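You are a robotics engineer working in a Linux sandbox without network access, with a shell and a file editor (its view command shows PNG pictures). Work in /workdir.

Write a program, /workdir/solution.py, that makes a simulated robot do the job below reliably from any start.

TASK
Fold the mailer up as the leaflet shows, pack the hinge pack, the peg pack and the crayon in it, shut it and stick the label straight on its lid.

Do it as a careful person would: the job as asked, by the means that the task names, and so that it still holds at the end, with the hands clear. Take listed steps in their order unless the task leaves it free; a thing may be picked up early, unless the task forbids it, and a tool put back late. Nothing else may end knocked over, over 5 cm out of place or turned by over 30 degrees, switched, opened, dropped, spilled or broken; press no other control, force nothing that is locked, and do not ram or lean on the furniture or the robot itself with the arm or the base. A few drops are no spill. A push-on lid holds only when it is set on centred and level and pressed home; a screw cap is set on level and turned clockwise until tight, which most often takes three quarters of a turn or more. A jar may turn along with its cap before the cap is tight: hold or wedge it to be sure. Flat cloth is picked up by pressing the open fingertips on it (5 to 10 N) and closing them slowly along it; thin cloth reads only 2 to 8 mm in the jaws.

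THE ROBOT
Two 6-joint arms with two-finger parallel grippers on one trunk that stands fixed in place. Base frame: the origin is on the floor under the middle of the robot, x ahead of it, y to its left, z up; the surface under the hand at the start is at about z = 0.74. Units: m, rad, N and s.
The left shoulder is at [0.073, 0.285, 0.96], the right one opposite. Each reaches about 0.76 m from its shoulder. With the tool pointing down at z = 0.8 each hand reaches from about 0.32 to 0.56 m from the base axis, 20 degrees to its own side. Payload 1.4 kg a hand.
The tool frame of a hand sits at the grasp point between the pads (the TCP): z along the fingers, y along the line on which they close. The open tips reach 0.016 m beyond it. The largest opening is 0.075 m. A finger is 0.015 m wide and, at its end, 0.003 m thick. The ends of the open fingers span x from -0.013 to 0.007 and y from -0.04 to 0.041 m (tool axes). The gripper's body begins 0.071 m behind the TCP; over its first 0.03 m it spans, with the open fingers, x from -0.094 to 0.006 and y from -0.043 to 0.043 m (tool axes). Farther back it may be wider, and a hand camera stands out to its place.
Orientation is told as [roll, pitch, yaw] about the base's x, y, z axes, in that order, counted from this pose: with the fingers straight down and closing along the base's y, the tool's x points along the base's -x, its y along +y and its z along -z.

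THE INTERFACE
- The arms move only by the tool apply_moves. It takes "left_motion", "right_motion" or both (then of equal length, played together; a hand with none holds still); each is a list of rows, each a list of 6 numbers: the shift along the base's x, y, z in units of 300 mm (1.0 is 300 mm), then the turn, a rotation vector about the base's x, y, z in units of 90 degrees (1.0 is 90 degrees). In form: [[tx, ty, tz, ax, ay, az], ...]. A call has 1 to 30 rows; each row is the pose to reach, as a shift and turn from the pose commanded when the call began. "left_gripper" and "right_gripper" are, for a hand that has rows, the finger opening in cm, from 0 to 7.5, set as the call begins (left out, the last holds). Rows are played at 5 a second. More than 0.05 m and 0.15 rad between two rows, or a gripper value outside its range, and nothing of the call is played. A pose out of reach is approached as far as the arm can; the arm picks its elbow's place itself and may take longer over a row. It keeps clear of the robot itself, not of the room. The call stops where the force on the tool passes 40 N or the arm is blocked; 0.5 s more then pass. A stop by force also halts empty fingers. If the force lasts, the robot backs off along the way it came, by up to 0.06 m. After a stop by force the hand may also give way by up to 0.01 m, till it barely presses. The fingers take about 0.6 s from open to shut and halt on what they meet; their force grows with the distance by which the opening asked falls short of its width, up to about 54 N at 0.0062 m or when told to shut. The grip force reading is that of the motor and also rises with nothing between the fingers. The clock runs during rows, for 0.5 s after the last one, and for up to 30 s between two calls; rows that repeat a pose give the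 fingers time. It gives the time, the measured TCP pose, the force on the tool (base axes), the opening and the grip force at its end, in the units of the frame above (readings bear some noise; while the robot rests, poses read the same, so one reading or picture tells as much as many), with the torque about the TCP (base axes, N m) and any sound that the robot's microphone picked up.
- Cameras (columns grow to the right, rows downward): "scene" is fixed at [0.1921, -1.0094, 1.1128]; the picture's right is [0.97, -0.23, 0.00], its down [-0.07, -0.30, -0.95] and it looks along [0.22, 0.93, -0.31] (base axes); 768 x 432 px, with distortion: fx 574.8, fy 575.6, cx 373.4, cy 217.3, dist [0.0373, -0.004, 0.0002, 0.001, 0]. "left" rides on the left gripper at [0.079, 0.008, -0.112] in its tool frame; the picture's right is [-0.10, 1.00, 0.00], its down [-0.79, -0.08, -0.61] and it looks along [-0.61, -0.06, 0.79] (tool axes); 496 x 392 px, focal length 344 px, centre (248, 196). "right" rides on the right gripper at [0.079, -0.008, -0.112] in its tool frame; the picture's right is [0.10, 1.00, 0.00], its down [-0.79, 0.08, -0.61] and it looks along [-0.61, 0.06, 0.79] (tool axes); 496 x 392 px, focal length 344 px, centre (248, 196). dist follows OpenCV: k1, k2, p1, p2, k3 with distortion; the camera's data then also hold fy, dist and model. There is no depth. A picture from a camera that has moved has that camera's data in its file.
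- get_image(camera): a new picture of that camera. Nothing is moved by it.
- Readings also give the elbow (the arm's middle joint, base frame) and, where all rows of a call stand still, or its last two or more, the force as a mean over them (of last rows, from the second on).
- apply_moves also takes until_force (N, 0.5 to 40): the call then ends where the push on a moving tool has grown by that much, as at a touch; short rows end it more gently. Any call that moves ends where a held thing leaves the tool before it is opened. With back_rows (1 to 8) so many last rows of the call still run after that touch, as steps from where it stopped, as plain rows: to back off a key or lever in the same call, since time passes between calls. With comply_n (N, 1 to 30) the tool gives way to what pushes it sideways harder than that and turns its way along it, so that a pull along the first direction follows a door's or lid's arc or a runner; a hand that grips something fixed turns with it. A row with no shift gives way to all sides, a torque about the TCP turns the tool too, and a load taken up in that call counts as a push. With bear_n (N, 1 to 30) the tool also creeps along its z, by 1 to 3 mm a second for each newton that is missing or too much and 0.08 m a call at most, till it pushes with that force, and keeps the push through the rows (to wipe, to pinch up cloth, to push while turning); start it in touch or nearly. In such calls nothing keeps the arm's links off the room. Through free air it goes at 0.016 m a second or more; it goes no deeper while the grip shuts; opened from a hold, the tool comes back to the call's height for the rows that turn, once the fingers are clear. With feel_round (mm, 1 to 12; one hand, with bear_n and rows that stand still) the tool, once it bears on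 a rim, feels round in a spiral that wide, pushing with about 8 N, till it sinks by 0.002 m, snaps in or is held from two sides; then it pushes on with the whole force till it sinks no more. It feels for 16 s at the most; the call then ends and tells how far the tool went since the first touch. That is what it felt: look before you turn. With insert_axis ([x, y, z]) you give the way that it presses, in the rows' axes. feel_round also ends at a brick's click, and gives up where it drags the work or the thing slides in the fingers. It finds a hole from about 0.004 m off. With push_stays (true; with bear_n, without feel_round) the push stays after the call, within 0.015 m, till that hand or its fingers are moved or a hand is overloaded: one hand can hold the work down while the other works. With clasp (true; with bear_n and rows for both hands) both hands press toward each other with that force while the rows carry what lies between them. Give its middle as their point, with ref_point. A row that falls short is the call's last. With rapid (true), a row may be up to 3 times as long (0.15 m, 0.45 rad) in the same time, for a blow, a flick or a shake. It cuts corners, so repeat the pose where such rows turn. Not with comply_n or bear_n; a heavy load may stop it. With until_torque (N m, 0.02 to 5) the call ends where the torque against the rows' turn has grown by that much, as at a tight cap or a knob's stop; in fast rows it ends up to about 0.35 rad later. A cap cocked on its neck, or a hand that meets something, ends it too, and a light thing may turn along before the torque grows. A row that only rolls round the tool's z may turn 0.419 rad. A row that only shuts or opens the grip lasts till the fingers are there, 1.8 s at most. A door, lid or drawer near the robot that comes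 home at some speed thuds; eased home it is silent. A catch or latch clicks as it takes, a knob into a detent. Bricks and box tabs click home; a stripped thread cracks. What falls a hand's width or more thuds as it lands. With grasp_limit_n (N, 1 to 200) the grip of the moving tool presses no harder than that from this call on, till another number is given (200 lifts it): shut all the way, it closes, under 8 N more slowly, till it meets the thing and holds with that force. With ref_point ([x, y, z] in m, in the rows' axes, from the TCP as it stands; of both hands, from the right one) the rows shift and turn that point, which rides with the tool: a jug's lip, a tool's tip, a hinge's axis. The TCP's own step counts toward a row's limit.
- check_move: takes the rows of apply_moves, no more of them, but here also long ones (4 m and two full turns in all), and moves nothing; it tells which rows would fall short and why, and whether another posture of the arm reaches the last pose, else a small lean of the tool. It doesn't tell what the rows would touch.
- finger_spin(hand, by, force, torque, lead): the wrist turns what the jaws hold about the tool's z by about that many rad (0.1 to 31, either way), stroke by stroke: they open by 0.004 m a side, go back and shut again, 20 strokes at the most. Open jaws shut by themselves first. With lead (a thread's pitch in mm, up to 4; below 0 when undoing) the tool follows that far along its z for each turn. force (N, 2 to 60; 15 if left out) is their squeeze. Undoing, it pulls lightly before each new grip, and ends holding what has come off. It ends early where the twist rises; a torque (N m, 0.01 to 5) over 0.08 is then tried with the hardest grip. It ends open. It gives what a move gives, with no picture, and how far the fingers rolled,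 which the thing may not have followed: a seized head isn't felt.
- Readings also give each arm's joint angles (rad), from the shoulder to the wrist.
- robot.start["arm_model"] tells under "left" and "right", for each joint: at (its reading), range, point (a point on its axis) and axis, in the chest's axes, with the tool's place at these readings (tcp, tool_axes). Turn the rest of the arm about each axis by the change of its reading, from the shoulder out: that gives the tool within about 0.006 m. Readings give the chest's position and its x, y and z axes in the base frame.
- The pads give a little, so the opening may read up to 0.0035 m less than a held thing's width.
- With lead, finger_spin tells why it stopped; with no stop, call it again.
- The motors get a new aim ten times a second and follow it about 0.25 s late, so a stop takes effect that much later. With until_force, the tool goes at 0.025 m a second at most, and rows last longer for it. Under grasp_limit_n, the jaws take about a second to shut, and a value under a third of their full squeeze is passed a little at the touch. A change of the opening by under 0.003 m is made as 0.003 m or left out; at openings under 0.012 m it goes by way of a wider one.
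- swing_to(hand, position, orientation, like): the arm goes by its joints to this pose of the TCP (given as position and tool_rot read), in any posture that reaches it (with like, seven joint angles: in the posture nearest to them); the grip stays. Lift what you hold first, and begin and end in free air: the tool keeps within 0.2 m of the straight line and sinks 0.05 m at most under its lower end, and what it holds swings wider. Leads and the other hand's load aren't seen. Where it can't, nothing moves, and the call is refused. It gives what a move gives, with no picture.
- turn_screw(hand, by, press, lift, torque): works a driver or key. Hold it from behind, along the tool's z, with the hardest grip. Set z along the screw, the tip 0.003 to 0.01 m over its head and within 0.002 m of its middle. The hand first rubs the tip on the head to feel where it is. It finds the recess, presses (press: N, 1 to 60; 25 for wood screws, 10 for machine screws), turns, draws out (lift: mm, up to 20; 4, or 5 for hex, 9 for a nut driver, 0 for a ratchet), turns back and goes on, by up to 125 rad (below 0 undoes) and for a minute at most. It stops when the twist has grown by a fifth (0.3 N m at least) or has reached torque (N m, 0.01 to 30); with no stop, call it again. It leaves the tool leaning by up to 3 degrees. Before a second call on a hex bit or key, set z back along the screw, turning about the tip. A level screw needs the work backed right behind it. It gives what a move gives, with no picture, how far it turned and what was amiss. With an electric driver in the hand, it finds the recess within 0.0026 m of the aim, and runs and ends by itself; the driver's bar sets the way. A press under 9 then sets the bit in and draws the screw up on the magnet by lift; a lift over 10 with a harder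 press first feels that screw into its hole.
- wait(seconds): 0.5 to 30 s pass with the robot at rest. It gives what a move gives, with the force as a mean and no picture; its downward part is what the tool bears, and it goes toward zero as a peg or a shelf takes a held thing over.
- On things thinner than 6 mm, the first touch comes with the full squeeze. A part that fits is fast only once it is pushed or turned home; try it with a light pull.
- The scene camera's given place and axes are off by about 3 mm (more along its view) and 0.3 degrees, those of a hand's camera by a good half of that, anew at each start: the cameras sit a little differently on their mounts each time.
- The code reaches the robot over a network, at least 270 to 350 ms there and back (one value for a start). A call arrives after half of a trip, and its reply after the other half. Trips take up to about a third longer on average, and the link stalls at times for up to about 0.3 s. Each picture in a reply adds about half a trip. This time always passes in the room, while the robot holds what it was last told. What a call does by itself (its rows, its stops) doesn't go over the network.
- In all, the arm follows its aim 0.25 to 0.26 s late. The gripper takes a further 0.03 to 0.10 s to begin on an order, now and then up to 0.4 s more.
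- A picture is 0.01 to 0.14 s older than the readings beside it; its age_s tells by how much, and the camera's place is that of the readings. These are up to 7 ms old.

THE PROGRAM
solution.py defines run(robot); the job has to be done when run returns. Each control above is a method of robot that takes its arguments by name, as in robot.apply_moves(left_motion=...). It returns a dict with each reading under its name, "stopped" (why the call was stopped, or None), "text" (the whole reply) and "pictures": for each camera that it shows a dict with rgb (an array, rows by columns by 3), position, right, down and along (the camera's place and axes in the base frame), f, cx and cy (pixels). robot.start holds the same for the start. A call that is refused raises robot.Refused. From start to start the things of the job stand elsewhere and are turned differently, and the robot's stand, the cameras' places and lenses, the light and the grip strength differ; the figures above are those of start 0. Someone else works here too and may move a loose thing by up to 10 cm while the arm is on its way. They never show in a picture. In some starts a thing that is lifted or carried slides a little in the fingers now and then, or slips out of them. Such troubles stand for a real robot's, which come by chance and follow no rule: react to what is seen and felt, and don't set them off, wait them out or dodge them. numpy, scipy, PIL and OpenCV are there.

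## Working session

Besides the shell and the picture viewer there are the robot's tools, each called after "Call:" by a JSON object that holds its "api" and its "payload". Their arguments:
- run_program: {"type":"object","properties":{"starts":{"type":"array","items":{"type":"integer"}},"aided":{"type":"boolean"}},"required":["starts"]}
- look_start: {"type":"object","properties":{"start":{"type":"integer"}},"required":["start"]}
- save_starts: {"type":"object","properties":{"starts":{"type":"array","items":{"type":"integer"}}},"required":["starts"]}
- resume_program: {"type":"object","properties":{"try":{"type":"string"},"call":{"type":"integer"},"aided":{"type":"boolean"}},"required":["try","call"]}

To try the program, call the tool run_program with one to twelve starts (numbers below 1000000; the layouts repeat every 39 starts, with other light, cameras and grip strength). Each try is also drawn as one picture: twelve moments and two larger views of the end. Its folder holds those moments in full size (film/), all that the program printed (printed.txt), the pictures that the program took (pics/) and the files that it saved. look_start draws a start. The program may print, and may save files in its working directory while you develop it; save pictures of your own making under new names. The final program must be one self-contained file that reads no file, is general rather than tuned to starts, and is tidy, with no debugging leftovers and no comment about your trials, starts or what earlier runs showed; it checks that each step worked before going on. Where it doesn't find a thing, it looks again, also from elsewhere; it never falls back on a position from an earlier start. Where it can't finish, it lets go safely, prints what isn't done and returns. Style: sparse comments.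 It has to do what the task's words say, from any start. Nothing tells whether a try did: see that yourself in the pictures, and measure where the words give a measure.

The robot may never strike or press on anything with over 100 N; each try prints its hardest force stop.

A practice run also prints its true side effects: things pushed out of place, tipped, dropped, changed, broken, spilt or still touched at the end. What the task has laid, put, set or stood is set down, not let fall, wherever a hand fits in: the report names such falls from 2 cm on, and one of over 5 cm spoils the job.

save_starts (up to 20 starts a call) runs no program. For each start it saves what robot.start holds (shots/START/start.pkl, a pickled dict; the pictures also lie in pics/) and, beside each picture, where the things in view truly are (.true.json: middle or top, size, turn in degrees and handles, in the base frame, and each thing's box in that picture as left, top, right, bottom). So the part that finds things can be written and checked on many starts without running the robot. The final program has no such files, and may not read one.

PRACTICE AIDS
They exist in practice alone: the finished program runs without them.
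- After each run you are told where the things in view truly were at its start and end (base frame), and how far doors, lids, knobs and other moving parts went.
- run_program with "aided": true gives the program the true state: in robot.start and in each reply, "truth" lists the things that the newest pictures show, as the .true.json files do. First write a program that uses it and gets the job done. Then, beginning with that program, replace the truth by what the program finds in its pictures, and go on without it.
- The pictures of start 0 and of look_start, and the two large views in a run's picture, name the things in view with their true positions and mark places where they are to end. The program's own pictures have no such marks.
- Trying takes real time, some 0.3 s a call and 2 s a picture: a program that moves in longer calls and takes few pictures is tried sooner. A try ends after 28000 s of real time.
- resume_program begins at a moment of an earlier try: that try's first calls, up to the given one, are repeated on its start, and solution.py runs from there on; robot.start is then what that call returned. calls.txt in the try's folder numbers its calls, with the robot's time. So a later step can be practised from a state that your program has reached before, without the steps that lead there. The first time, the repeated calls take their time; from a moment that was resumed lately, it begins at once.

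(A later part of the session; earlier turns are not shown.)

```bash
cd /workdir && cat src/e_drag.py src/g_pack.py src/h_shut.py src/i_label.py
```

```text
# Room that the hands need round the mailer while they fold its back, and while they fold the rest.
BACK_ROOM = [rectangle(-215, 215, -60, 125)]
FRONT_ROOM = [rectangle(-280, 280, -70, 40), rectangle(-150, 150, -130, 110)]
# Fingertips slide the card best on its small panels.
TOUCHES = [(190, -22), (190, 0), (190, 22), (127, -25), (127, 0), (127, 25), (117, -80), (60, -83), (117, 80), (105, 170), (45, 240)]
RAISED = [[(x, min(y, 200)) for x, y in outline] for outline in OUTLINES]


def outside(value, low, high):
    return np.maximum(np.maximum(low - value, value - high), 0)


class Dragging(Carrying):
    def route(self, flat):
        """The cheapest way, as a list of spots, to slide the mailer to where it can be folded."""
        fixed = np.minimum(ndimage.distance_transform_edt(~self.taken) * CELL, distance(GROUND, *self.blocks['feeder']))
        loose = np.min([distance(GROUND, *self.blocks[name]) for name in SIZES], 0) < 12
        tall = np.exp(-np.maximum(distance(GROUND, *self.blocks['feeder']), 0) / 6)
        window = np.s_[44:116:2, 76:206:2]
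        x, y = GROUND[window][..., 0], GROUND[window][..., 1]

        def met(layer, outlines, yaws):
            return np.array([overlap(layer, stamp(outlines, yaw))[window] for yaw in yaws]).clip(0)

        toll = met(60 * np.exp(-np.maximum(fixed, 0) / 4.5), OUTLINES if flat else RAISED, YAWS)
        toll += met(loose * .01, OUTLINES if flat else RAISED, YAWS) + outside(self.inland[window], 65, 999) ** 2 / 20
        toll[:, [0, -1]] = toll[:, :, [0, -1]] = 1e5
        square = YAWS.tolist().index(-90)
        front = (outside(x, 385, 395) / 3) ** 2 + (outside(y, -20, 40) / 14) ** 2 + met(8 * tall + loose * .02, FRONT_ROOM, [-90])[0]
        back = (outside(x, 300, 395) / 3) ** 2 + (outside(y, -60, 60) / 10) ** 2 + met(8 * tall + loose * .02, BACK_ROOM, [-90])[0]
        goal = np.full(toll.shape, 1e6)
        goal[square] = 10 * toll[square] + 3 * (back + np.minimum(front, 10 + np.sqrt(front).clip(0, 25)) if flat else front)
        steps = np.array(np.meshgrid(*[(-1, 0, 1)] * 3, indexing='ij'))
        lengths = np.linalg.norm(steps, axis=0) / 2
        cost = goal
        for _ in range(90):
            cost = np.minimum(cost, toll + ndimage.grey_erosion(cost, structure=-lengths, mode='wrap'))
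        at = np.round([(wrap(self.spot[2]) + 180) / 5, (self.spot[0] - x[0, 0]) / 10, (self.spot[1] - y[0, 0]) / 10]).astype(int)
        at = np.r_[at[0] % len(YAWS), np.clip(at[1:], 1, np.array(x.shape) - 2)]
        route = [self.spot]
        while len(route) == 1 or cost[tuple(at)] < goal[tuple(at)] and len(route) < 150:
            if cost[tuple(at)] < goal[tuple(at)]:
                around = (at[:, None] + steps[:, lengths > 0]) % np.array(cost.shape)[:, None]
                at = around[:, (cost[tuple(around)] + lengths[lengths > 0]).argmin()]
            route.append(vec(x[tuple(at[1:])], y[tuple(at[1:])], route[-1][2] + wrap(YAWS[at[0]] - route[-1][2])))
        return np.array(route)

    @staticmethod
    def covered(spots, outlines):
        """The cells of the grid that the outlines cover at these spots."""
        cells = np.zeros(GROUND.shape[:2], np.uint8)
        for R, t in map(placed, spots):
            for outline in outlines:
                corners = (np.array(outline) @ R[:2, :2].T + t[:2] - GROUND[0, 0, :2]) / CELL
                cv2.fillPoly(cells, [np.round(corners[:, ::-1]).astype(np.int32)], 1)
        return cells > 0

    def make_way(self, route, flat):
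        """Puts aside the items that lie on the route or in the room for the hands. True if there were any."""
        ends = [route[-1], vec(385, route[-1][1], -90)]
        needed = self.covered(route, OUTLINES if flat else RAISED) | self.covered(ends, FRONT_ROOM + BACK_ROOM * flat)
        in_the_way = [name for name in SIZES if distance(GROUND[needed], *self.blocks[name]).min() < 10]
        for name in in_the_way:
            self.put_aside(name, needed | self.covered([vec(385, 0, -90)], BACK_ROOM))
        return bool(in_the_way)

    def stroke(self, route, flat):
        """The tracks of the two fingertips along as much of the route as they can follow."""
        points = np.array([(s * x, y, 0.) for x, y in TOUCHES if flat or y < 20 for s in (-1, 1)])
        merit = np.linalg.norm(points[:, None] - points, axis=2).clip(0, 330) / 8
        for end in range(len(route), 1, -1):
            tracks = np.array([points @ R.T + t for R, t in map(placed, route[:end])])
            inland = ndimage.map_coordinates(self.inland, (tracks - GROUND[0, 0])[..., :2].transpose(2, 0, 1) / CELL, order=0)
            spare = []
            for arm in self.rig.arm.values():
                reach = np.linalg.norm((tracks - arm.points[0])[..., :2], axis=2)
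                spare.append(np.min([reach - 220, 530 - reach, tracks[..., 0] - 270, inland - 20,
                                     distance(tracks, *self.blocks['feeder']) - 85], (0, 1)))
            apart = (tracks[:, :, None, 1] - tracks[:, None, :, 1]).min(0) - 110
            spare = np.minimum(np.minimum(spare[0][:, None], spare[1]), apart / 2)
            if end == 2 or spare.max() > 0 and abs(route[end - 1, 2] - route[0, 2]) < 65:
                pair = best(np.where(spare > 0, merit + spare.clip(0, 30) / 2, spare))
                return dict(zip(HAND, tracks[:, pair].transpose(1, 0, 2))), route[end - 1]

    def drag(self, route, flat):
        """Slides the card with a fingertip of each hand on it."""
        route = np.vstack([route[:1], (route[:-2] + route[1:-1] + route[2:]) / 3, route[-1:]])
        tracks, end = self.stroke(route, flat)
        self.rig.robot.log('   stroke', route[0], end, 'goal', route[-1], [t[[0, -1], :2].ravel() for t in tracks.values()])
        stances, self.spot = {}, vec(0, 0, -90)
        for side, track in tracks.items():
            track = (track - self.t) @ self.R * vec(side, 1, 1)
            pitch = self.easiest(side, (0, -.2, -.4, -.6, -.9) if flat else (-.3, -.15, -.5, 0), lambda c: [
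                self.stance(side, (.25, c, 1))(*p + z * EZ, -5 * EZ) for p in track[[0, len(track) // 2, -1]] for z in (0, 100)])
            stances[self.stance(side, (.25, pitch, 1))] = track
        self.spot = end

        def both(path, tag, **options):
            self.go(tag, **{S.hand: path(S, track) for S, track in stances.items()}, **options)

        both(lambda S, track: [self.rise(S.hand, 110), S(*track[0] + 110 * EZ)], 'over', grip={'left': 0, 'right': 0})
        both(lambda S, track: [S(*track[0] + 14 * EZ), S(*track[0] + 5 * EZ), S(*track[0] + CARD * EZ, -9 * EZ)], 'press', step=20)
        start = {S: S.where() for S in stances}

        def sliding(S, track):
            ways = np.gradient(track, axis=0)
            return [S(*p + CARD * EZ, 4.5 * way / max(np.linalg.norm(way), 3) - 9 * EZ) for p, way in zip(track, ways)]

        both(sliding, 'drag', step=12, rest=1)
        lag = {S: (track[-1] - track[0] - S.where() + start[S]) * vec(1, 1, 0) for S, track in stances.items()}
        if max(map(np.linalg.norm, lag.values())) > 4:
            both(lambda S, track: [(S.arm.aim[0] + S.axes @ lag[S].clip(-20, 20), S.arm.aim[1])], 'drag', step=10, rest=1)
        both(lambda S, track: self.lift_off(S, 60), 'off', step=20)

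    @staticmethod
    def lift_off(S, rise=80):
        x, y, z = S.where()
        return [S(x, y, z + 3), S(x, y, z + rise)]

    def bring(self, flat, look):
        """Slides the mailer, stroke by stroke, to where the next folds can be made."""
        for attempt in range(12):
            route = self.route(flat)
            if self.make_way(route, flat):
                look()
                continue
            miss = abs(route[-1] - route[0]) / vec(9, 14, 3)
            if miss.max() < 1 + attempt / 8:
                return
            self.drag(route, flat)
            look()
        raise Trouble('the mailer could not be slid into reach')

    def look_at_blank(self, poses=SURVEY[-1:], moved=True):
        for extra in ([], SURVEY[3:6]):
            views = self.glance(*poses, *extra) + [self.view('scene')]
            if self.find_blank(views, moved):
                for name in SIZES:
                    self.sight(name, views)
                return
        raise Trouble('the mailer was lost from sight')


class Packing(Folding):
    def fold_up(self):
        self.bring(True, self.look_at_blank)
        self.look_at_blank(CLOSE_LOOKS, False)
        self.back_ears()
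        if self.spot[0] < 376:
            self.raise_back(False)
        self.bring(False, lambda: self.look(sway=25))
        self.front_wall()
        self.front_ears()
        self.raise_back(True)
        self.side_walls()

    def inside(self, name):
        x, y, _ = self.R.T @ (placed(self.blocks[name][0])[1] - self.t)
        return abs(x) < 90 and abs(y) < 50

    def pack(self, name):
        for _ in range(6):
            if self.inside(name):
                return
            taken = self.pick(name, [PACKING_LEAN])
            if taken is None:
                self.put_aside(name, self.covered([self.spot], [rectangle(-190, 190, -130, 130)]))
                continue
            spot = self.spot + self.R @ EX * PACKING[name] - 90 * EZ
            if not self.set_down(name, *taken, spot, CARD, 80, 8):
                self.search(name)
            self.view(HAND[taken[0]])
            self.look()
        raise Trouble(f'the {name} could not be packed')


class Shutting(Packing):
    """Places on the lid are told as (x, along it from its hinge, out from its inner face)."""

    @staticmethod
    def lid_axes(angle):
        return np.column_stack([EX, (0, -sin(angle), cos(angle)), (0, -cos(angle), -sin(angle))])

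    def on_lid(self, side, angle, lean, opening, place, force=(0, 0, 0)):
        """(stance, place, force) for the finger that is on the lid's inner side."""
        A = self.lid_axes(angle)
        return self.stance(side, A @ lean, EX, A @ EZ * opening / 2), vec(0, BASE_Y + 1, 59.5) + A @ place, A @ force

    def pliers(self, side, opening, x, gap, force=(0, 0, 0), angle=0):
        return self.on_lid(side, angle, (np.interp(x, (66, 120), (2.5, 1.3)), 1, 0), opening, (x, 50, gap), force)

    def hold_lid(self, side):
        for _ in range(3):
            S, place, _ = self.pliers(side, 0, 62, 0)
            self.run(S, self.way(side, S(*place + vec(95, 0, 50)), 110), 'beside', grip=40, grasp_limit_n=200)
            self.run(S, S(*place), 'around', step=20, rest=1)
            self.run(S, S.arm.aim, 'pinch', grip=0)
            S.arm.anchor = S(*place)
            if 1 < S.arm.width < 6:
                return
            self.run(S, [S.arm.aim] * 2 + [S(*place + 100 * EX)], 'off', grip=40)
            self.look()
        raise Trouble('the lid could not be taken hold of')

    def wing(self, side):
        """Sweeps a wing forward with one finger, then squeezes it flat on the lid, and holds on."""
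        def at(a, opening=50, reach=32):
            normal = vec(-sin(a), 0, cos(a))
            x, _, gap = vec(LID_X + reach * cos(a), 0, reach * sin(a)) - 3 * normal
            return self.pliers(side, opening, x, gap, normal * 140 / reach)

        for _ in range(3):
            S, place, _ = self.pliers(side, 50, 165, 0)
            if S.where()[2] > 140:
                self.run(S, self.way(side, S(*place), 110), 'beside', grip=50, grasp_limit_n=200)
            self.against([self.pliers(side, 50, 165, 0), self.pliers(side, 50, 160, -20), self.pliers(side, 50, 122, -18)],
                         'behind', grip=50, step=25)
            self.against([at(a) for a in (10, 30, 55, 80, 105, 132)], 'sweep', step=10)
            self.against([self.pliers(side, 26, 65, 20, (-1.5, 0, -1))], 'close', grip=26, step=8)
            self.against([self.pliers(side, 6, 66, 4.5)], 'close', grip=0, step=8)
            S, place, _ = self.pliers(side, 6, 66, 4.5)
            S.arm.anchor, self.angles['wing', side] = S(*place), 172
            if 4.2 < S.arm.width < 14:
                return
            self.leave_wing(side)
        raise Trouble('a wing of the lid would not fold')

    def leave_wing(self, side):
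        self.against([self.pliers(side, 34, 70, 27, (-2, 0, 0)), self.pliers(side, 34, 90, 27), self.pliers(side, 34, 150, 20)],
                     'leave', grip=34, step=14)
        self.angles['wing', side] = 103

    def wings(self):
        self.hold_lid(-1)
        self.wing(1)
        S, place, _ = self.pliers(-1, 0, 165, 0)
        self.run(S, [S.arm.aim] * 2 + [S(*place)], 'off', grip=50)
        self.wing(-1)
        self.leave_wing(1)

    def tuck(self, angle=35):
        """The left hand leans the lid forward; the right folds the tuck flap and takes that corner between its tips."""
        def at(a, opening=46, reach=30, moment=240):
            normal = vec(0, -sin(a), cos(a))
            place = vec(42, 104.7 + reach * cos(a), reach * sin(a)) - 3 * normal
            return self.corner(angle, opening, place, normal * moment / reach)

        path = [self.pliers(-1, 6, 66, 4.5, angle=a) for a in np.linspace(0, angle, 6)[1:]]
        self.run(path[0][0], [S(*place, -7 * EZ) for S, place, _ in path], 'lean', step=12, rest=1)
        path[-1][0].arm.anchor = path[-1][0](*path[-1][1])
        self.against([self.corner(angle, 50, place) for place in ((130, 140, -25), (42, 170, -35), (42, 146, -14))],
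                     'behind', grip=50, step=25)
        for a, reach in ((10, 42), (30, 42), (55, 40), (80, 36), (100, 33)):
            self.against([at(a, 50, reach, 320)], 'sweep', step=10)
        S, place, _ = at(118, 32, 35, 0)
        self.against([(S, place, -3 * EZ)], 'close', grip=14, grasp_limit_n=14, step=6)

        def presser(*angles):
            return [S(*place, -4.5 * EZ) for S, place, _ in (self.corner(a, 32, (42, 89, 29)) for a in angles)]

        holder = [self.pliers(-1, 6, 66, 4.5, angle=a) for a in (43, 51)]
        self.go('lower', step=10, left=[S(*place) for S, place, _ in holder], right=presser(43, 51))
        away = [self.pliers(-1, 16, x, gap, angle=a)[1] for x, gap, a in ((70, 10, 52), (88, 10, 57), (108, 10, 63), (122, 5, 60))]
        self.go('leave', grip={'left': 16}, step=14, rest=1, left=[holder[-1][0](*place) for place in away] + [self.stance(-1, (1.5, -.4, 1), EX)(135, 15, 100)],
                right=presser(52, 58, 65, 71, 74))

    def corner(self, angle, opening, place, force=(0, 0, 0), back=30):
        A = self.lid_axes(angle)
        S = self.stance(1, A @ vec(0, cos(back), -sin(back)) + .4 * EX, EX, A @ vec(0, sin(back), cos(back)) * opening / 2)
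        return S, vec(0, BASE_Y + 1, 59.5) + A @ place, A @ force

    def press_lid(self):
        def at(angle, back, opening, force):
            S, place, _ = self.corner(angle, -opening, (42, 78, -1.5), back=back)
            return S(*place, -force * EZ)

        S = self.stance(1, EZ)
        self.run(S, at(73, 48, 44, 3), 'open', grip=44, step=10, rest=1)
        self.run(S, at(77, 60, 58, 4), 'open', grip=58, step=10, rest=1)
        self.run(S, [at(a, a - 15, 58, force) for a, force in ((83, 5), (88, 6), (90, 10))], 'press', step=5, rest=3)
        self.run(S, [at(a, a - 15, 58, 0) for a in (90, 84, 60)], 'ease', step=10)

    def shut(self):
        self.wings()
        self.look(1)
        self.tuck()
        self.press_lid()
        del self.blocks['lid']
        self.angles.update({('wing', -1): 103, 'back': 91})
        self.look(sway=20, guesses=[{'lid': 91, 'tuck': 88}, {'lid': 78, 'tuck': 98}, {'lid': 62, 'tuck': 65}, {'lid': 45, 'tuck': 65}])
        if self.measure('lid', 20, 95) < 86:
            raise Trouble('the lid would not stay shut')


LID_TOP, LID_MIDDLE, BITE = 59.5, 2.5, 12


class Labelling(Shutting):
    """A way to hold the label is (the pads' lean from upright, the hand's turn between them, the camera's side)."""

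    @staticmethod
    def pinching(tip, out, way, gap=0):
        """The pose with the tips at `tip`, for a hand that comes from the side `out`."""
        lean, swing, camera = way
        across, up = np.cross(EZ, out), out * sin(lean) + EZ * cos(lean)
        normal, axis = np.cross(up, across), up * cos(swing) + across * sin(swing)
        R = tool_axes(axis, camera * np.cross(axis, normal))
        return tip + normal * gap - R @ TIP, R

    def peeling(self, way):
        """Poses before the label's free end, at it, and pulled away from the feeder."""
        R, t = placed(self.blocks['label'][0])
        out = -R @ EX
        end = t + FEEDER[2] * EZ + out * LABEL[0] / 2
        return [self.pinching(end + out * u + EZ * z, out, way) for u, z in ((35, 50), (16, 2), (-BITE, 0), (35, 82))]

    def laying(self, spot, way, slope, length=81, aside=0, rise=0, gap=0):
        """The pose in which the label, at this slope, has its far end in place on the lid."""
        R, t = placed(spot)
        tip = vec(-aside, LID_MIDDLE + LABEL[0] / 2 - length * cos(slope), LID_TOP + length * sin(slope) + rise)
        return self.pinching(t + R @ tip, -R @ EY, way, gap)

    def label_ways(self, spot):
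        """(ease, way to peel, way to lay) with the box at this spot."""
        def easiest(leans, hold, poses):
            return max([(min(self.ease(1, poses((a, *hold)), 20, ['label', 'box']), 7) - abs(a - 55) / 20, (a, *hold)) for a in leans])

        found = []
        for hold in [(swing, camera) for swing in (0, -15, 15, -30, 30, 45) for camera in (-1, 1)]:
            take = easiest((55, 65, 45, 36, 28), hold, self.peeling)
            put = easiest((55, 45), hold, lambda way: [self.laying(spot, way, a) for a in (7, 97 - way[0])])
            found.append((min(take[0], put[0]) - abs(hold[0]) / 100, take[1], put[1]))
        return max(found)

    def turn_box(self, degrees):
        """Turns the shut box with a fingertip of each hand on its lid."""
        stances = [self.stance(side, (.3, -.2, 1)) for side in HAND]

        def at(S, a, z, force=None):
            a *= S.axes[:, 0] @ self.R @ EX
            return S(68 * cos(a), 68 * sin(a), z, force and (0, 3 * np.sign(a), -force))

        self.go('over', {S.hand: 0 for S in stances}, **{S.hand: self.way(side, at(S, 0, 80), 100) for side, S in zip(HAND, stances)})
        self.go('turn', step=5, rest=2, **{S.hand: [at(S, 0, 62)] + [at(S, a, LID_TOP, 7) for a in np.linspace(0, degrees, 5)] for S in stances})
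        self.go('off', **{S.hand: self.lift_off(S, 40) for S in stances})
        self.spot = self.spot + degrees * EZ
        self.look(sway=25)

    def sight_label(self):
        """Looks closely at the label on its feeder. False if it is not there."""
        R, t = placed(self.blocks['label'][0])
        toward = unit((self.rig.arm['right'].points[0] - t) * vec(1, 1, 0))

        def watching(back, z, lean):
            R = tool_axes(EZ + lean * toward, toward)
            return t + toward * back + z * EZ - R @ TIP, R

        choices = [(back, z, lean) for back in (50, 80, 110) for z in (150, 175) for lean in (0, .15, .3, .5)]
        self.travel(1, watching(*self.easiest(1, choices, lambda c: [watching(*c)], 75, 5)), 'over', grip={'right': 75}, rest=2)
        found = min(find_label(self.view('right'), self.card['right'], FEEDER[2]), key=lambda s: s[0], default=[9])
        if found[0] < 2:
            self.blocks['label'] = found[1], LABEL + FEEDER * EZ
        return found[0] < 2

    def peel(self):
        arm = self.rig.arm['right']
        if not self.sight_label():
            self.find_feeder([])
            self.sight_label()
        ease, way, put = self.label_ways(self.spot)
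        before, near, pinch, away = self.peeling(way)
        self.rig.robot.log('   way', ease, way, put)
        self.go('near', {'right': 17 / sin(way[0])}, right=self.way(1, before, 125) + [near], grasp_limit_n=200, rest=1)
        self.go('in', right=(pinch[0] + near[0] - arm.p, pinch[1]), step=10, rest=1)
        self.go('pinch', {'right': 0}, rest=2)
        miss = placed(self.blocks['label'][0])[0].T @ (arm.tip - pinch[0] - pinch[1] @ TIP)
        self.go('pull', right=away, step=6, rest=1)
        return put, LABEL[0] - BITE + 3 - miss[0], miss[1]

    def lay(self, way, length, aside):
        arm, slope = self.rig.arm['right'], 97 - way[0]
        S = self.stance(-1, (.7, 0, 1), EX)
        hover = self.laying(self.spot, way, slope, length, aside, 8)
        self.go('carry', right=self.way(1, hover, 145), rest=1)
        self.view('left'), self.view('scene')
        lag = (hover[0] - arm.p) * vec(1, 1, 0)

        def at(a, **options):
            p, R = self.laying(self.spot, way, a, length - (slope - a) / 25, aside, **options)
            return p + lag, R

        self.go('touch', {'left': 0}, right=at(slope, rise=8), left=S(90, 25, 130), rest=1)
        self.go('arc', right=[at(slope, rise=-1)] + [at(a) for a in np.linspace(slope, 7, 6)[1:]], step=3.5, rest=1)
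        self.run(S, [S(0, 28, 80), S(0, 28, 62), S(0, 28, 59, -4 * EZ)], 'press', step=15, rest=1)
        p, R = at(7, gap=5)
        self.go('open', {'right': 10}, right=(p, R), rest=2)
        self.go('away', right=[(p + self.R @ step, R) for step in ((0, -30, 4), (0, -45, 40))], step=6)
        self.go('off', left=self.lift_off(S, 50), right=(p + self.R @ vec(120, -45, 60), R))

    def smooth(self):
        """Presses the label on, from its far end to its near one."""
        S = self.stance(-1, (0, -.25, 1))
        self.aside(1)
        self.run(S, self.way(-1, S(0, 40, 85), 100), 'over', grip=34)
        for y in (40, 21, 2, -17, -36):
            self.run(S, [S(0, y, 70), S(0, y, 61), S(0, y, 59, -7 * EZ), S(0, y, 59, -7 * EZ), S(0, y, 61), S(0, y, 72)], 'dab', step=12)

    def label(self):
        for _ in range(3):
            turned = next((a for a in (0, 10, 20, 30) if self.label_ways(self.spot + a * EZ)[0] > 4), 0)
            if not turned:
                break
            self.turn_box(turned + 3)
        self.lay(*self.peel())
        self.look()
        self.smooth()
        self.look()
```

```bash
cd /workdir && cat src/f_fold.py
```

```text
UPRIGHT = 86.


class Folding(Dragging):
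    def lookout(self, side, place=(195, -70, 170)):
        """The way to where a hand waits and watches the box."""
        S = self.stance(side, (.1, -.05, 1), (.55, -1, 0))
        return self.way(side, S(*place), 110)

    def look(self, *sides, sway=12, guesses=({},)):
        """Finds the mailer anew, by these hands' cameras (else both) and the fixed one, and takes the best of the
        guesses at its fold angles."""
        sides, shapes = sides or tuple(HAND), [{**self.angles, **guess} for guess in guesses]
        for place, least in (((195, -70, 170), .75), ((215, -50, 215), .5)):
            self.go('look', {HAND[s]: 0 for s in sides}, rest=2, **{HAND[s]: self.lookout(s, place) for s in sides})
            self.views = [self.view(HAND[s]) for s in sides] + [self.view('scene')]
            for view in self.views:
                view.mask_robot(self.card[view.camera])
            for reach in (sway, 110):
                fits = [([self.wireframe.place(self.views, self.spot, angles, reach)], angles) for angles in shapes]
                fit = max(fits, key=lambda fit: self.wireframe.scores(self.views, *fit, .7)[0])
                self.score = self.wireframe.scores(self.views, *fit, .7, mean=True)[0]
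                if self.score > least:
                    (self.spot,), self.angles = fit
                    self.note_box()
                    return
        raise Trouble('the mailer was lost from sight')

    def note_box(self):
        """Once its walls are rolled, the box is a block to keep clear of, and so is its open lid."""
        if self.angles.get(('outer', -1), 0) > 85:
            self.blocks['box'] = self.spot, vec(200, 112, 62)
            self.blocks['lid'] = self.spot + self.R @ EY * 77, vec(275, 50, 275 * (self.angles.get('lid', 0) < 45))

    def measure(self, name, low, high):
        self.angles[name] = self.wireframe.angle(self.views, self.spot, self.angles, name, low, high)
        return self.angles[name]

    def thumb(self, ways, length, toward, angle, force):
        """Starts a flat flap: one tip holds the card down behind the crease, the other pad presses on the flap's
        edge, and the hand rolls over the first. A way is (side, point on the crease, direction of the flap, slant)."""
        opening = min(75, length + 20)

        def seat_of(way):
            return way[1] - way[2] * (opening - length) / 2 + CARD * EZ

        def rolled(way, a, width=opening):
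            side, _, out, slant = way
            return self.stance(side, unit(EZ + slant * toward) * cos(a) - out * sin(a), toward, -out * width / 2)

        way = max(ways, key=lambda w: min(self.ease(w[0], [rolled(w, a)(*seat_of(w), -force * EZ) for a in (0, angle)] +
                                                    [rolled(w, angle)(*seat_of(w) + 15 * EZ), rolled(w, 0)(*seat_of(w) + 80 * EZ)], opening), 5))
        self.rig.robot.log('   way', way)
        seat, out = seat_of(way), way[2]
        if seat[0] < 0:
            self.aside(-way[0])

        def at(*a):
            return rolled(way, *a)

        level, stride, S = -1., 2.5, at(-1)
        self.run(S, [S(*seat + 80 * EZ)], 'over', grip=opening, grasp_limit_n=200)
        self.run(S, [S(*seat + 10 * EZ), S(*seat)], 'land', step=20)
        change = 0
        for _ in range(8):
            S = at(level)
            self.run(S, S(*seat, -force * EZ, 20 * out), 'level', step=10, rest=1)
            centre = S.arm.torque @ np.cross(S.axes @ out, EZ) / -S.arm.force[2]
            self.rig.robot.log('   level', level, centre)
            if 2 < centre < 30 or hasattr(self, 'dry'):
                break
            if change * (16 - centre) < 0:
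                stride /= 2
            change = np.clip((16 - centre) / 14, -stride, stride)
            level += change
        self.run(S, S.arm.aim, 'squeeze', grip=length + .5, grasp_limit_n=.4 * force)
        width = S.arm.width
        path = [at(level + a, width)(*seat, -(force + 2) * EZ) for a in np.linspace(4, angle, 8)]
        self.run(S, path, 'roll', spin=3, rest=4)
        caught = S.arm.width > length + .8
        S = at(level + angle, width)
        self.run(S, [S(*seat + EZ), S(*seat + 15 * EZ), at(0)(*seat + 45 * EZ + 10 * out)], 'off', grip=opening,
                 grasp_limit_n=200, step=20)
        return caught

    def hold_base(self, side, x, y, camera, lean, force=27, pitches=(0, -.15, -.3)):
        def at(pitch):
            return self.stance(side, (lean, pitch, 1), camera)

        S = at(self.easiest(side, pitches, lambda c: [at(c)(x, y, 100), at(c)(x, y, CARD, -force * EZ)]))
        self.run(S, [self.rise(S.hand, 110), S(x + 30, min(y, 10), 125), S(x, min(y, 10), 80)], 'over', grip=0)
        self.run(S, [S(x, y, 12), S(x, y, 2), S(x, y, CARD, -force * EZ)], 'hold', step=20)
        S.arm.anchor, S.arm.bearing = S(x, y, CARD), force
        return S

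    def against(self, steps, tag, grip=None, **options):
        """One hand goes through (stance, place, force) steps while the other, which holds the box, pushes back."""
        hand = steps[0][0].hand
        other = HANDS[hand == 'left']
        arm, back = self.rig.arm[other], []
        for S, place, force in steps:
            push = -S.axes @ force
            if arm.width > 1:
                back.append(arm.loaded(*arm.anchor, push - 3 * EZ, S.origin + S.axes @ place))
            else:
                back.append(arm.loaded(*arm.anchor, vec(*push[:2], -arm.bearing), arm.tip))
        own = [S(*place, force) for S, place, force in steps]
        return self.go(tag, None if grip is None else {hand: grip}, **{hand: own, other: back}, **options)

    def flip(self, side, start, crease, out, length, toward, lean, opening, angle, moment, slants, dwell=0):
        """Gets a pad under the edge of a flap that stands at `start`, and pushes the flap over to `angle`."""
        def slanted(slant, a):
            return self.stance(side, unit(EZ + slant * toward) * cos(a) + out * sin(a), toward, out * opening / 2)

        slant = self.easiest(side, slants, lambda c: [slanted(c, lean)(*crease + (length + 10) * out),
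                                                      slanted(c, 12)(*crease - 40 * out + 50 * EZ)], opening)

        def point(u, z):
            return crease + u * out + z * EZ

        def pushing(a, moment):
            normal, r = EZ * cos(a) - out * sin(a), length - (10 if start < 35 else 17)
            S = slanted(slant, np.interp(a, (75, 130), (lean, 12)))
            return S, point(r * cos(a), 1 + r * sin(a)) - 1.5 * normal, normal * moment / r * np.interp(a, (110, 140), (.75, 1))

        S, force = slanted(slant, lean), moment / length
        if start < 35:
            first, steps = point(length + 10, 1), [(S, point(length + 8, 1.5), 0 * EZ), (S, point(length - 4, 1.5), -out * (force + 2))]
        else:
            first = point(length * cos(start) + 14, (length - 24) * sin(start))
            steps = [(S, point((length - 24) * cos(a), (length - 24) * sin(a)), -out * force * share) for a, share in ((start, 0), (start + 12, .6))]
        steps += [(S, point(length * cos(a) - 3, length * sin(a) - 11.5), -out * (force + 1.5) + EZ * force * cos(a) / 2)
                  for a in (25, 40, 55) if start < 35 or a > start + 15]
        steps += [pushing(a, moment) for a in np.linspace(max(75, start + 25), angle, 6)]
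        self.run(S, [S(*first[:2], 100), S(*first + 50 * EZ)], 'over', grip=opening)
        self.run(S, [S(*first + 9 * EZ), S(*first)], 'land', step=20, rest=1)
        self.against(steps, 'fold', step=9, rest=3)
        S = pushing(angle, moment)[0]
        for more in (1.25, 1.5):
            lever = S.where() - crease
            self.rig.robot.log('   reached', lever, np.degrees(np.arctan2(lever[2], lever @ out)))
            if np.degrees(np.arctan2(lever[2], lever @ out)) > angle - 16 or hasattr(self, 'dry'):
                break
            self.against([pushing(angle, moment * more)], 'more', step=6, rest=2)
        if dwell:
            self.rig.wait(dwell)
        self.against([(S, point(*place), 0 * EZ) for place in ((-15, length), (12, length + 18))], 'off', step=20)

    def front_ear(self, side):
        """Takes a standing ear between the pads and turns it in about its crease."""
        up, start = vec(0, -cos(self.angles['front']), sin(self.angles['front'])), self.angles['front ear', side]

        def at(a, height=27, roll=None):
            S = self.stance(side, up, -(turn(up, a if roll is None else roll) @ EX))
            return S(*vec(EAR_X, -BASE_Y, 1.5) + turn(up, a) @ EX * 30 + height * up)

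        first = self.easiest(side, (5, 12, 20, 28), lambda c: [at(start, 27, c), at(start, 90, c)])
        S = self.stance(side, up)
        self.run(S, [self.rise(S.hand, 100), at(start, 90, first)], 'over', grip=44)
        self.run(S, at(start, 27, first), 'down', step=25)
        self.run(S, at(first), 'pinch', grip=0, grasp_limit_n=20, step=5)
        self.run(S, [at(a) for a in np.linspace(first, 152, 18)[1:]], 'turn', rest=10)
        self.run(S, [at(a) for a in np.linspace(152, 100, 8)[1:]], 'back')
        self.run(S, [at(92), at(92), at(88, 90)], 'off', grip=24, grasp_limit_n=200, step=20)

    def swing_back(self, hold):
        """The left hand swings the back wall up by its ear, as far as it can. Once the wall is upright it
        keeps hold of it, if asked to."""
        def at(a, pitch, force=None, rise=0):
            S = self.stance(-1, (0, -sin(pitch), cos(pitch)))
            return S(EAR_X + 1, BASE_Y + 26 * cos(a) - 23 * sin(a), 26 * sin(a) + 23 * cos(a) + rise, force)

        S, wall = self.stance(-1, (0, 0, 1)), self.angles.get('back', 0)
        first = self.easiest(-1, range(int(max(-16, wall - 46)), 30, 3), lambda c: [at(wall, c), at(wall, c, rise=42)], 32, 3)
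        top = self.easiest(-1, np.minimum(wall - first + vec(51, 46, 40, 33), UPRIGHT), lambda c: [at(c, first + c - wall)], 0, 4)
        self.run(S, [self.rise(S.hand, 95), at(wall, first, rise=42)], 'over', grip=32, grasp_limit_n=200)
        self.run(S, at(wall, first), 'down', step=20)
        self.run(S, at(wall, first), 'pinch', grip=0)
        path = [at(a, first + a - wall, vec(0, -2, -4 * sin(a))) for a in np.linspace(wall, top, 8)[1:]]
        hold = bool(hold and top > UPRIGHT - 4)
        self.run(S, path, 'raise', step=9, rest=2 if hold else 14)
        if hold:
            S.arm.anchor, self.angles['back'] = at(top, first + top - wall), top
            self.run(S, self.tilted(-1, 0, -10 * EZ), 'press', step=9, rest=2)
            return True
        rest = self.angles['back'] = max(wall, .55 * (top - 11.5))
        self.run(S, [at(a, first + a - wall) for a in np.linspace(top, rest + 4, 4)[1:]], 'ease', step=9)
        self.run(S, [S.arm.aim] * 2 + [at(rest, first + rest - wall, rise=42)], 'off', grip=32)
        return False

    def tilted(self, side, degrees, force):
        """The holding hand's pose that tips the box up about its edge on that hand's side."""
        arm = self.rig.arm[HAND[side]]
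        (p, R), Q = arm.anchor, turn(self.R @ EY, side * degrees)
        pivot = self.t + self.R @ vec(side * BASE_X, 0, 0)
        p = pivot + Q @ (p - pivot)
        return arm.loaded(p, Q @ R, force, p if degrees else (p + self.t) / 2)

    def rolling(self, side, lean, opening=0):
        """The stance for the inner finger at a side wall."""
        return self.stance(side, (np.tan(np.radians(lean)), -.55, 1), jaw=(-opening / 2 - 1e-3, 0, 0))

    def scoop(self, side, y=-12):
        """Gets the fingers under a flat side wall, stands it up and bends its flap over."""
        def at(*a):
            return self.rolling(side, *a)

        def on_flap(a, reach, lean, moment=190):
            along, normal = vec(-sin(a), 0, cos(a)), vec(-cos(a), 0, -sin(a))
            hinge = vec(BASE_X, y, 59.6) + 6.7 * vec(-sin(min(a, 90)), 0, cos(min(a, 90)))
            return at(lean, 46)(*hinge + reach * along - 1.5 * normal, normal * moment / (reach + 5) + along)

        S, other = at(35), HAND[-side]
        held = self.rig.arm[other].tip
        self.go('over', grip={S.hand: 0}, **{S.hand: [S(240, y, 70), S(240, y, 12)], other: self.tilted(-side, 9, -11 * EZ)}, step=25)
        self.run(S, [S(200, y, 9, (-3, 0, 0))], 'under', step=10, rest=1)
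        path = [S(x, y, z, (-3.5, 0, 1)) for x, z in ((196, 22), (184, 46))]
        self.go('lower', **{S.hand: path, other: self.tilted(-side, 0, 3 * S.axes @ EX - 11 * EZ)}, step=8)
        self.run(S, [at(lean)(x, y, z, f) for lean, x, z, f in (
            (32, 160, 74, (-3, 0, 0)), (28, 133, 92, (-2.5, 0, -.5)), (24, 103, 98, (-3, 0, -1)),
            (20, 82, 98, (-4, 0, -2)))], 'up', step=9)
        self.spot = self.spot + (self.rig.arm[other].tip - held) * vec(1, 1, 0)
        self.rig.robot.log('   FOLLOW', self.rig.arm[other].tip - held)
        self.run(S, on_flap(45, 22, 15, 140), 'open', grip=46, step=6)
        self.run(S, [on_flap(a, 20, 10) for a in (70, 90, 105)], 'over', step=7)

    def straddle(self, side, y=-12):
        """Comes down astride a side wall that has sprung back, and stands it up."""
        def at(a, rise=0, force=None):
            return self.rolling(side, 6, 50)(BASE_X + 52 * cos(a) - 46, y, 48 * sin(a) + rise, force)

        S, wall = self.rolling(side, 6), self.angles['outer', side]
        self.run(S, at(wall - 8, 75), 'over', grip=50)
        self.run(S, [at(wall - 8, 40), at(wall - 5, 0, (-1, 0, -5))] +
                 [at(a, 0, (-4, 0, -4)) for a in np.linspace(wall, 90, 3)], 'astride', step=8)

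    def roll(self, side, y=-12):
        """Closes the jaws round the standing side wall and its flap, and slides the flap's tabs to their slots."""
        def at(*a):
            return self.rolling(side, *a)

        S, other = at(0), HAND[-side]
        self.run(S, [at(4, 42)(66, y, 42, (0, 0, -5)), at(0, 42)(62, y, 20, (0, 0, -3))], 'down', grip=42, step=6, rest=1)
        for opening, z in ((30, 22), (21, 25), (13, 27)):
            self.run(S, at(-3, opening)(101 - opening, y, z), 'close', grip=opening, step=2)
        pull = self.tilted(-side, 0, -11 * EZ - 5 * S.axes @ EX)
        self.run(S, at(-3, 13)(89, y, 17), 'deep', step=6)
        self.go('flush', grip={S.hand: 0}, **{S.hand: at(-3, 10)(90, y, 17, (8, 0, -2)), other: pull}, step=10)
        self.run(S, [at(-3, 17)(90, y, z, (8, 0, -7)) for z in (17, 8)], 'slide', grip=17, step=6, rest=1)
        self.go('ease', **{S.hand: at(0, 17)(89, y, 14), other: self.tilted(-side, 0, -11 * EZ)}, step=14)
        self.run(S, [S(95, y, 14), S(95, y, 78)], 'off', grip=17, step=20)

    def seat(self, side, y):
        """Presses the rolled wall down, so that its tabs click into their slots."""
        S = self.stance(side, (0, -.45, 1))
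        self.run(S, S(93, y, 74), 'shut', grip=0, rest=2)
        self.run(S, S(93, y, 60), 'land', step=7, rest=1)
        for force in (10, 17):
            self.run(S, S(93, y, 61, -force * EZ), 'seat', step=9, rest=2)
        self.run(S, self.lift_off(S, 20), 'off', step=15)

    def hold_wall(self, side, y=-10):
        S = self.stance(side, (0, -.55, 1))
        self.run(S, [self.rise(S.hand, 90), S(95, y, 80)], 'over', grip=28, grasp_limit_n=200)
        self.run(S, S(95, y, 28), 'down', step=20, rest=1)
        self.run(S, S.arm.aim, 'pinch', grip=0, grasp_limit_n=25)
        S.arm.anchor = S.arm.p + (S.arm.aim[0] - S.arm.p) * EZ, S.R

    def let_go(self, side):
        hand = HAND[side]
        p, R = self.rig.arm[hand].anchor
        self.go('unload', **{hand: (p, R)}, step=15)
        self.go('off', grip={hand: 26}, grasp_limit_n=200, **{hand: [(p, R)] * 3 + [(p - 65 * R[:, 2], R)]})

    def back_ears(self):
        for side in HAND:
            name = 'back ear', side
            for _ in range(4):
                if self.angles.get(name, 0) < 20:
                    self.thumb([(s, vec(s * side * EAR_X, 78, 0), s * side * EX, slant) for slant in (.1, .25, .4, .55, .7)
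                                for s in (side, -side)], EAR, -EY, 34, 20)
                    self.angles[name] = 13
                    self.look()
                holder = self.hold_base(-side, 22, 10, -EY, .5)
                self.flip(side, self.angles[name], vec(EAR_X, 78, 0), EX, EAR, -EY, 22, 40, 160, 90, (.15, .3, .45, .6))
                self.run(holder, self.lift_off(holder), 'off')
                self.look(guesses=[{name: a} for a in (86, 50, 10)])
                if self.measure(name, 0, 130) > 70:
                    break
            else:
                raise Trouble('a back ear would not fold')

    def raise_back(self, hold):
        """Raises the back wall part way, or upright with the left hand staying on it."""
        for _ in range(4):
            holder, wall = self.hold_base(1, 10, -2, EX, .8, 24), self.angles.get('back', 0)
            for _ in range(5):
                held = self.swing_back(hold)
                if held or not hold and self.angles['back'] > 30:
                    break
            self.run(holder, self.lift_off(holder), 'off')
            self.look(*[1] * held, guesses=[{}, {'back': wall}])
            angle = self.measure('back', 0, 105)
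            if held and angle > 70:
                return self.trim_back()
            if held:
                self.let_go(-1)
                self.look(guesses=[{'back': a} for a in (0, 20, 35, 50)])
                self.measure('back', 0, 105)
            elif not hold and angle > 27:
                return
        raise Trouble('the back wall would not rise')

    def trim_back(self):
        """The side flaps only pass between the back ears and the lid's wings if the back wall is not quite upright."""
        arm = self.rig.arm['left']
        for _ in range(3):
            miss = UPRIGHT - self.angles['back']
            if abs(miss) < 1.6:
                return
            (p, R), Q, hinge = arm.anchor, turn(self.R @ EX, miss), self.t + self.R @ vec(0, BASE_Y, CARD / 2)
            arm.anchor, self.angles['back'] = (hinge + Q @ (p - hinge), Q @ R), UPRIGHT
            self.go('trim', left=self.tilted(-1, 0, -10 * EZ), step=6, rest=2)
            self.look(1)
            self.measure('back', 70, 100)

    def front_wall(self):
        for attempt in range(5):
            if self.angles.get('front', 0) < 20:
                self.thumb([(s, vec(45, -BASE_Y, 0), -EY, slant) for slant in (.1, .25, .4, .55) for s in (1, -1)], WALL, EX, 32, 28)
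                self.angles['front'] = 12
                self.look()
            holder = self.hold_base(-1, 34, 30, -EY, .17, pitches=(-.2, -.3))
            self.flip(1, self.angles['front'], vec(55, -BASE_Y, 0), -EY, WALL, EX, 14, 50, 151, 330, (.5, .6), 15)
            self.run(holder, self.lift_off(holder), 'off')
            # Folded far, the wall presses its ears on the side walls, and they bend back.
            self.look(guesses=[{'front': a, **{('front ear', side): min(0, 3 * (83 - a)) for side in HAND}}
                               for a in (10, 45, 66, 73, 79, 83, 86, 89, 93)], sway=16)
            rough = self.angles['front']
            if self.measure('front', *((rough - 3, rough + 3) if rough > 70 else (0, 70))) > 80.5 - attempt:
                return
        raise Trouble('the front wall would not fold')

    def front_ears(self):
        for side in HAND:
            name = 'front ear', side
            self.measure(name, -40, 10)
            for _ in range(3):
                holder = self.hold_base(-side, 130, 0, -EY, .3, 22)
                self.front_ear(side)
                self.run(holder, self.lift_off(holder), 'off')
                self.look(guesses=[{name: 84}, {}])
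                if self.measure(name, -40, 120) > 65:
                    break
            else:
                raise Trouble('a front ear would not fold')

    def side_wall(self, side):
        """Rolls a side wall over its ears, while the other hand holds the box."""
        def shape(*angles):
            return dict(zip([(part, side) for part in ('outer', 'top', 'inner')], angles))

        clicks = self.rig.clicks
        for _ in range(4):
            (self.scoop if self.angles.get(('outer', side), 0) < 25 else self.straddle)(side)
            self.roll(side)
            for y in (-8, -28, 16):
                self.seat(side, y)
                if self.rig.clicks - clicks != 1:
                    break
            self.rig.robot.log('   clicks', self.rig.clicks - clicks)
            rolled = {**shape(90, 93, 87), 'front': 88, ('front ear', side): 90, ('back ear', side): 90}
            self.look(side, guesses=[rolled] + [shape(52, 32, 72), shape(48, 50, 30), shape(45, 5, 5), shape(0, 0, 0)] * (self.rig.clicks - clicks < 2))
            if self.rig.clicks - clicks > 1:
                return
            self.measure(('outer', side), 0, 92)
        raise Trouble('a side wall would not lock')

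    def side_walls(self):
        self.side_wall(1)
        self.hold_wall(1)
        self.let_go(-1)
        self.look(-1)
        self.side_wall(-1)
        arm, goal = self.rig.arm['right'], vec(max(400, self.spot[0] - 12), 0, -90)
        Q = placed(goal)[0] @ self.R.T
        self.go('unload', right=arm.anchor, step=15, rest=1)
        arm.anchor, self.spot = (placed(goal)[1] + Q @ (arm.anchor[0] - self.t), Q @ arm.anchor[1]), goal
        self.go('centre', right=arm.anchor, left=self.lookout(-1), step=10, rest=1)
        self.let_go(1)
        self.look()
```

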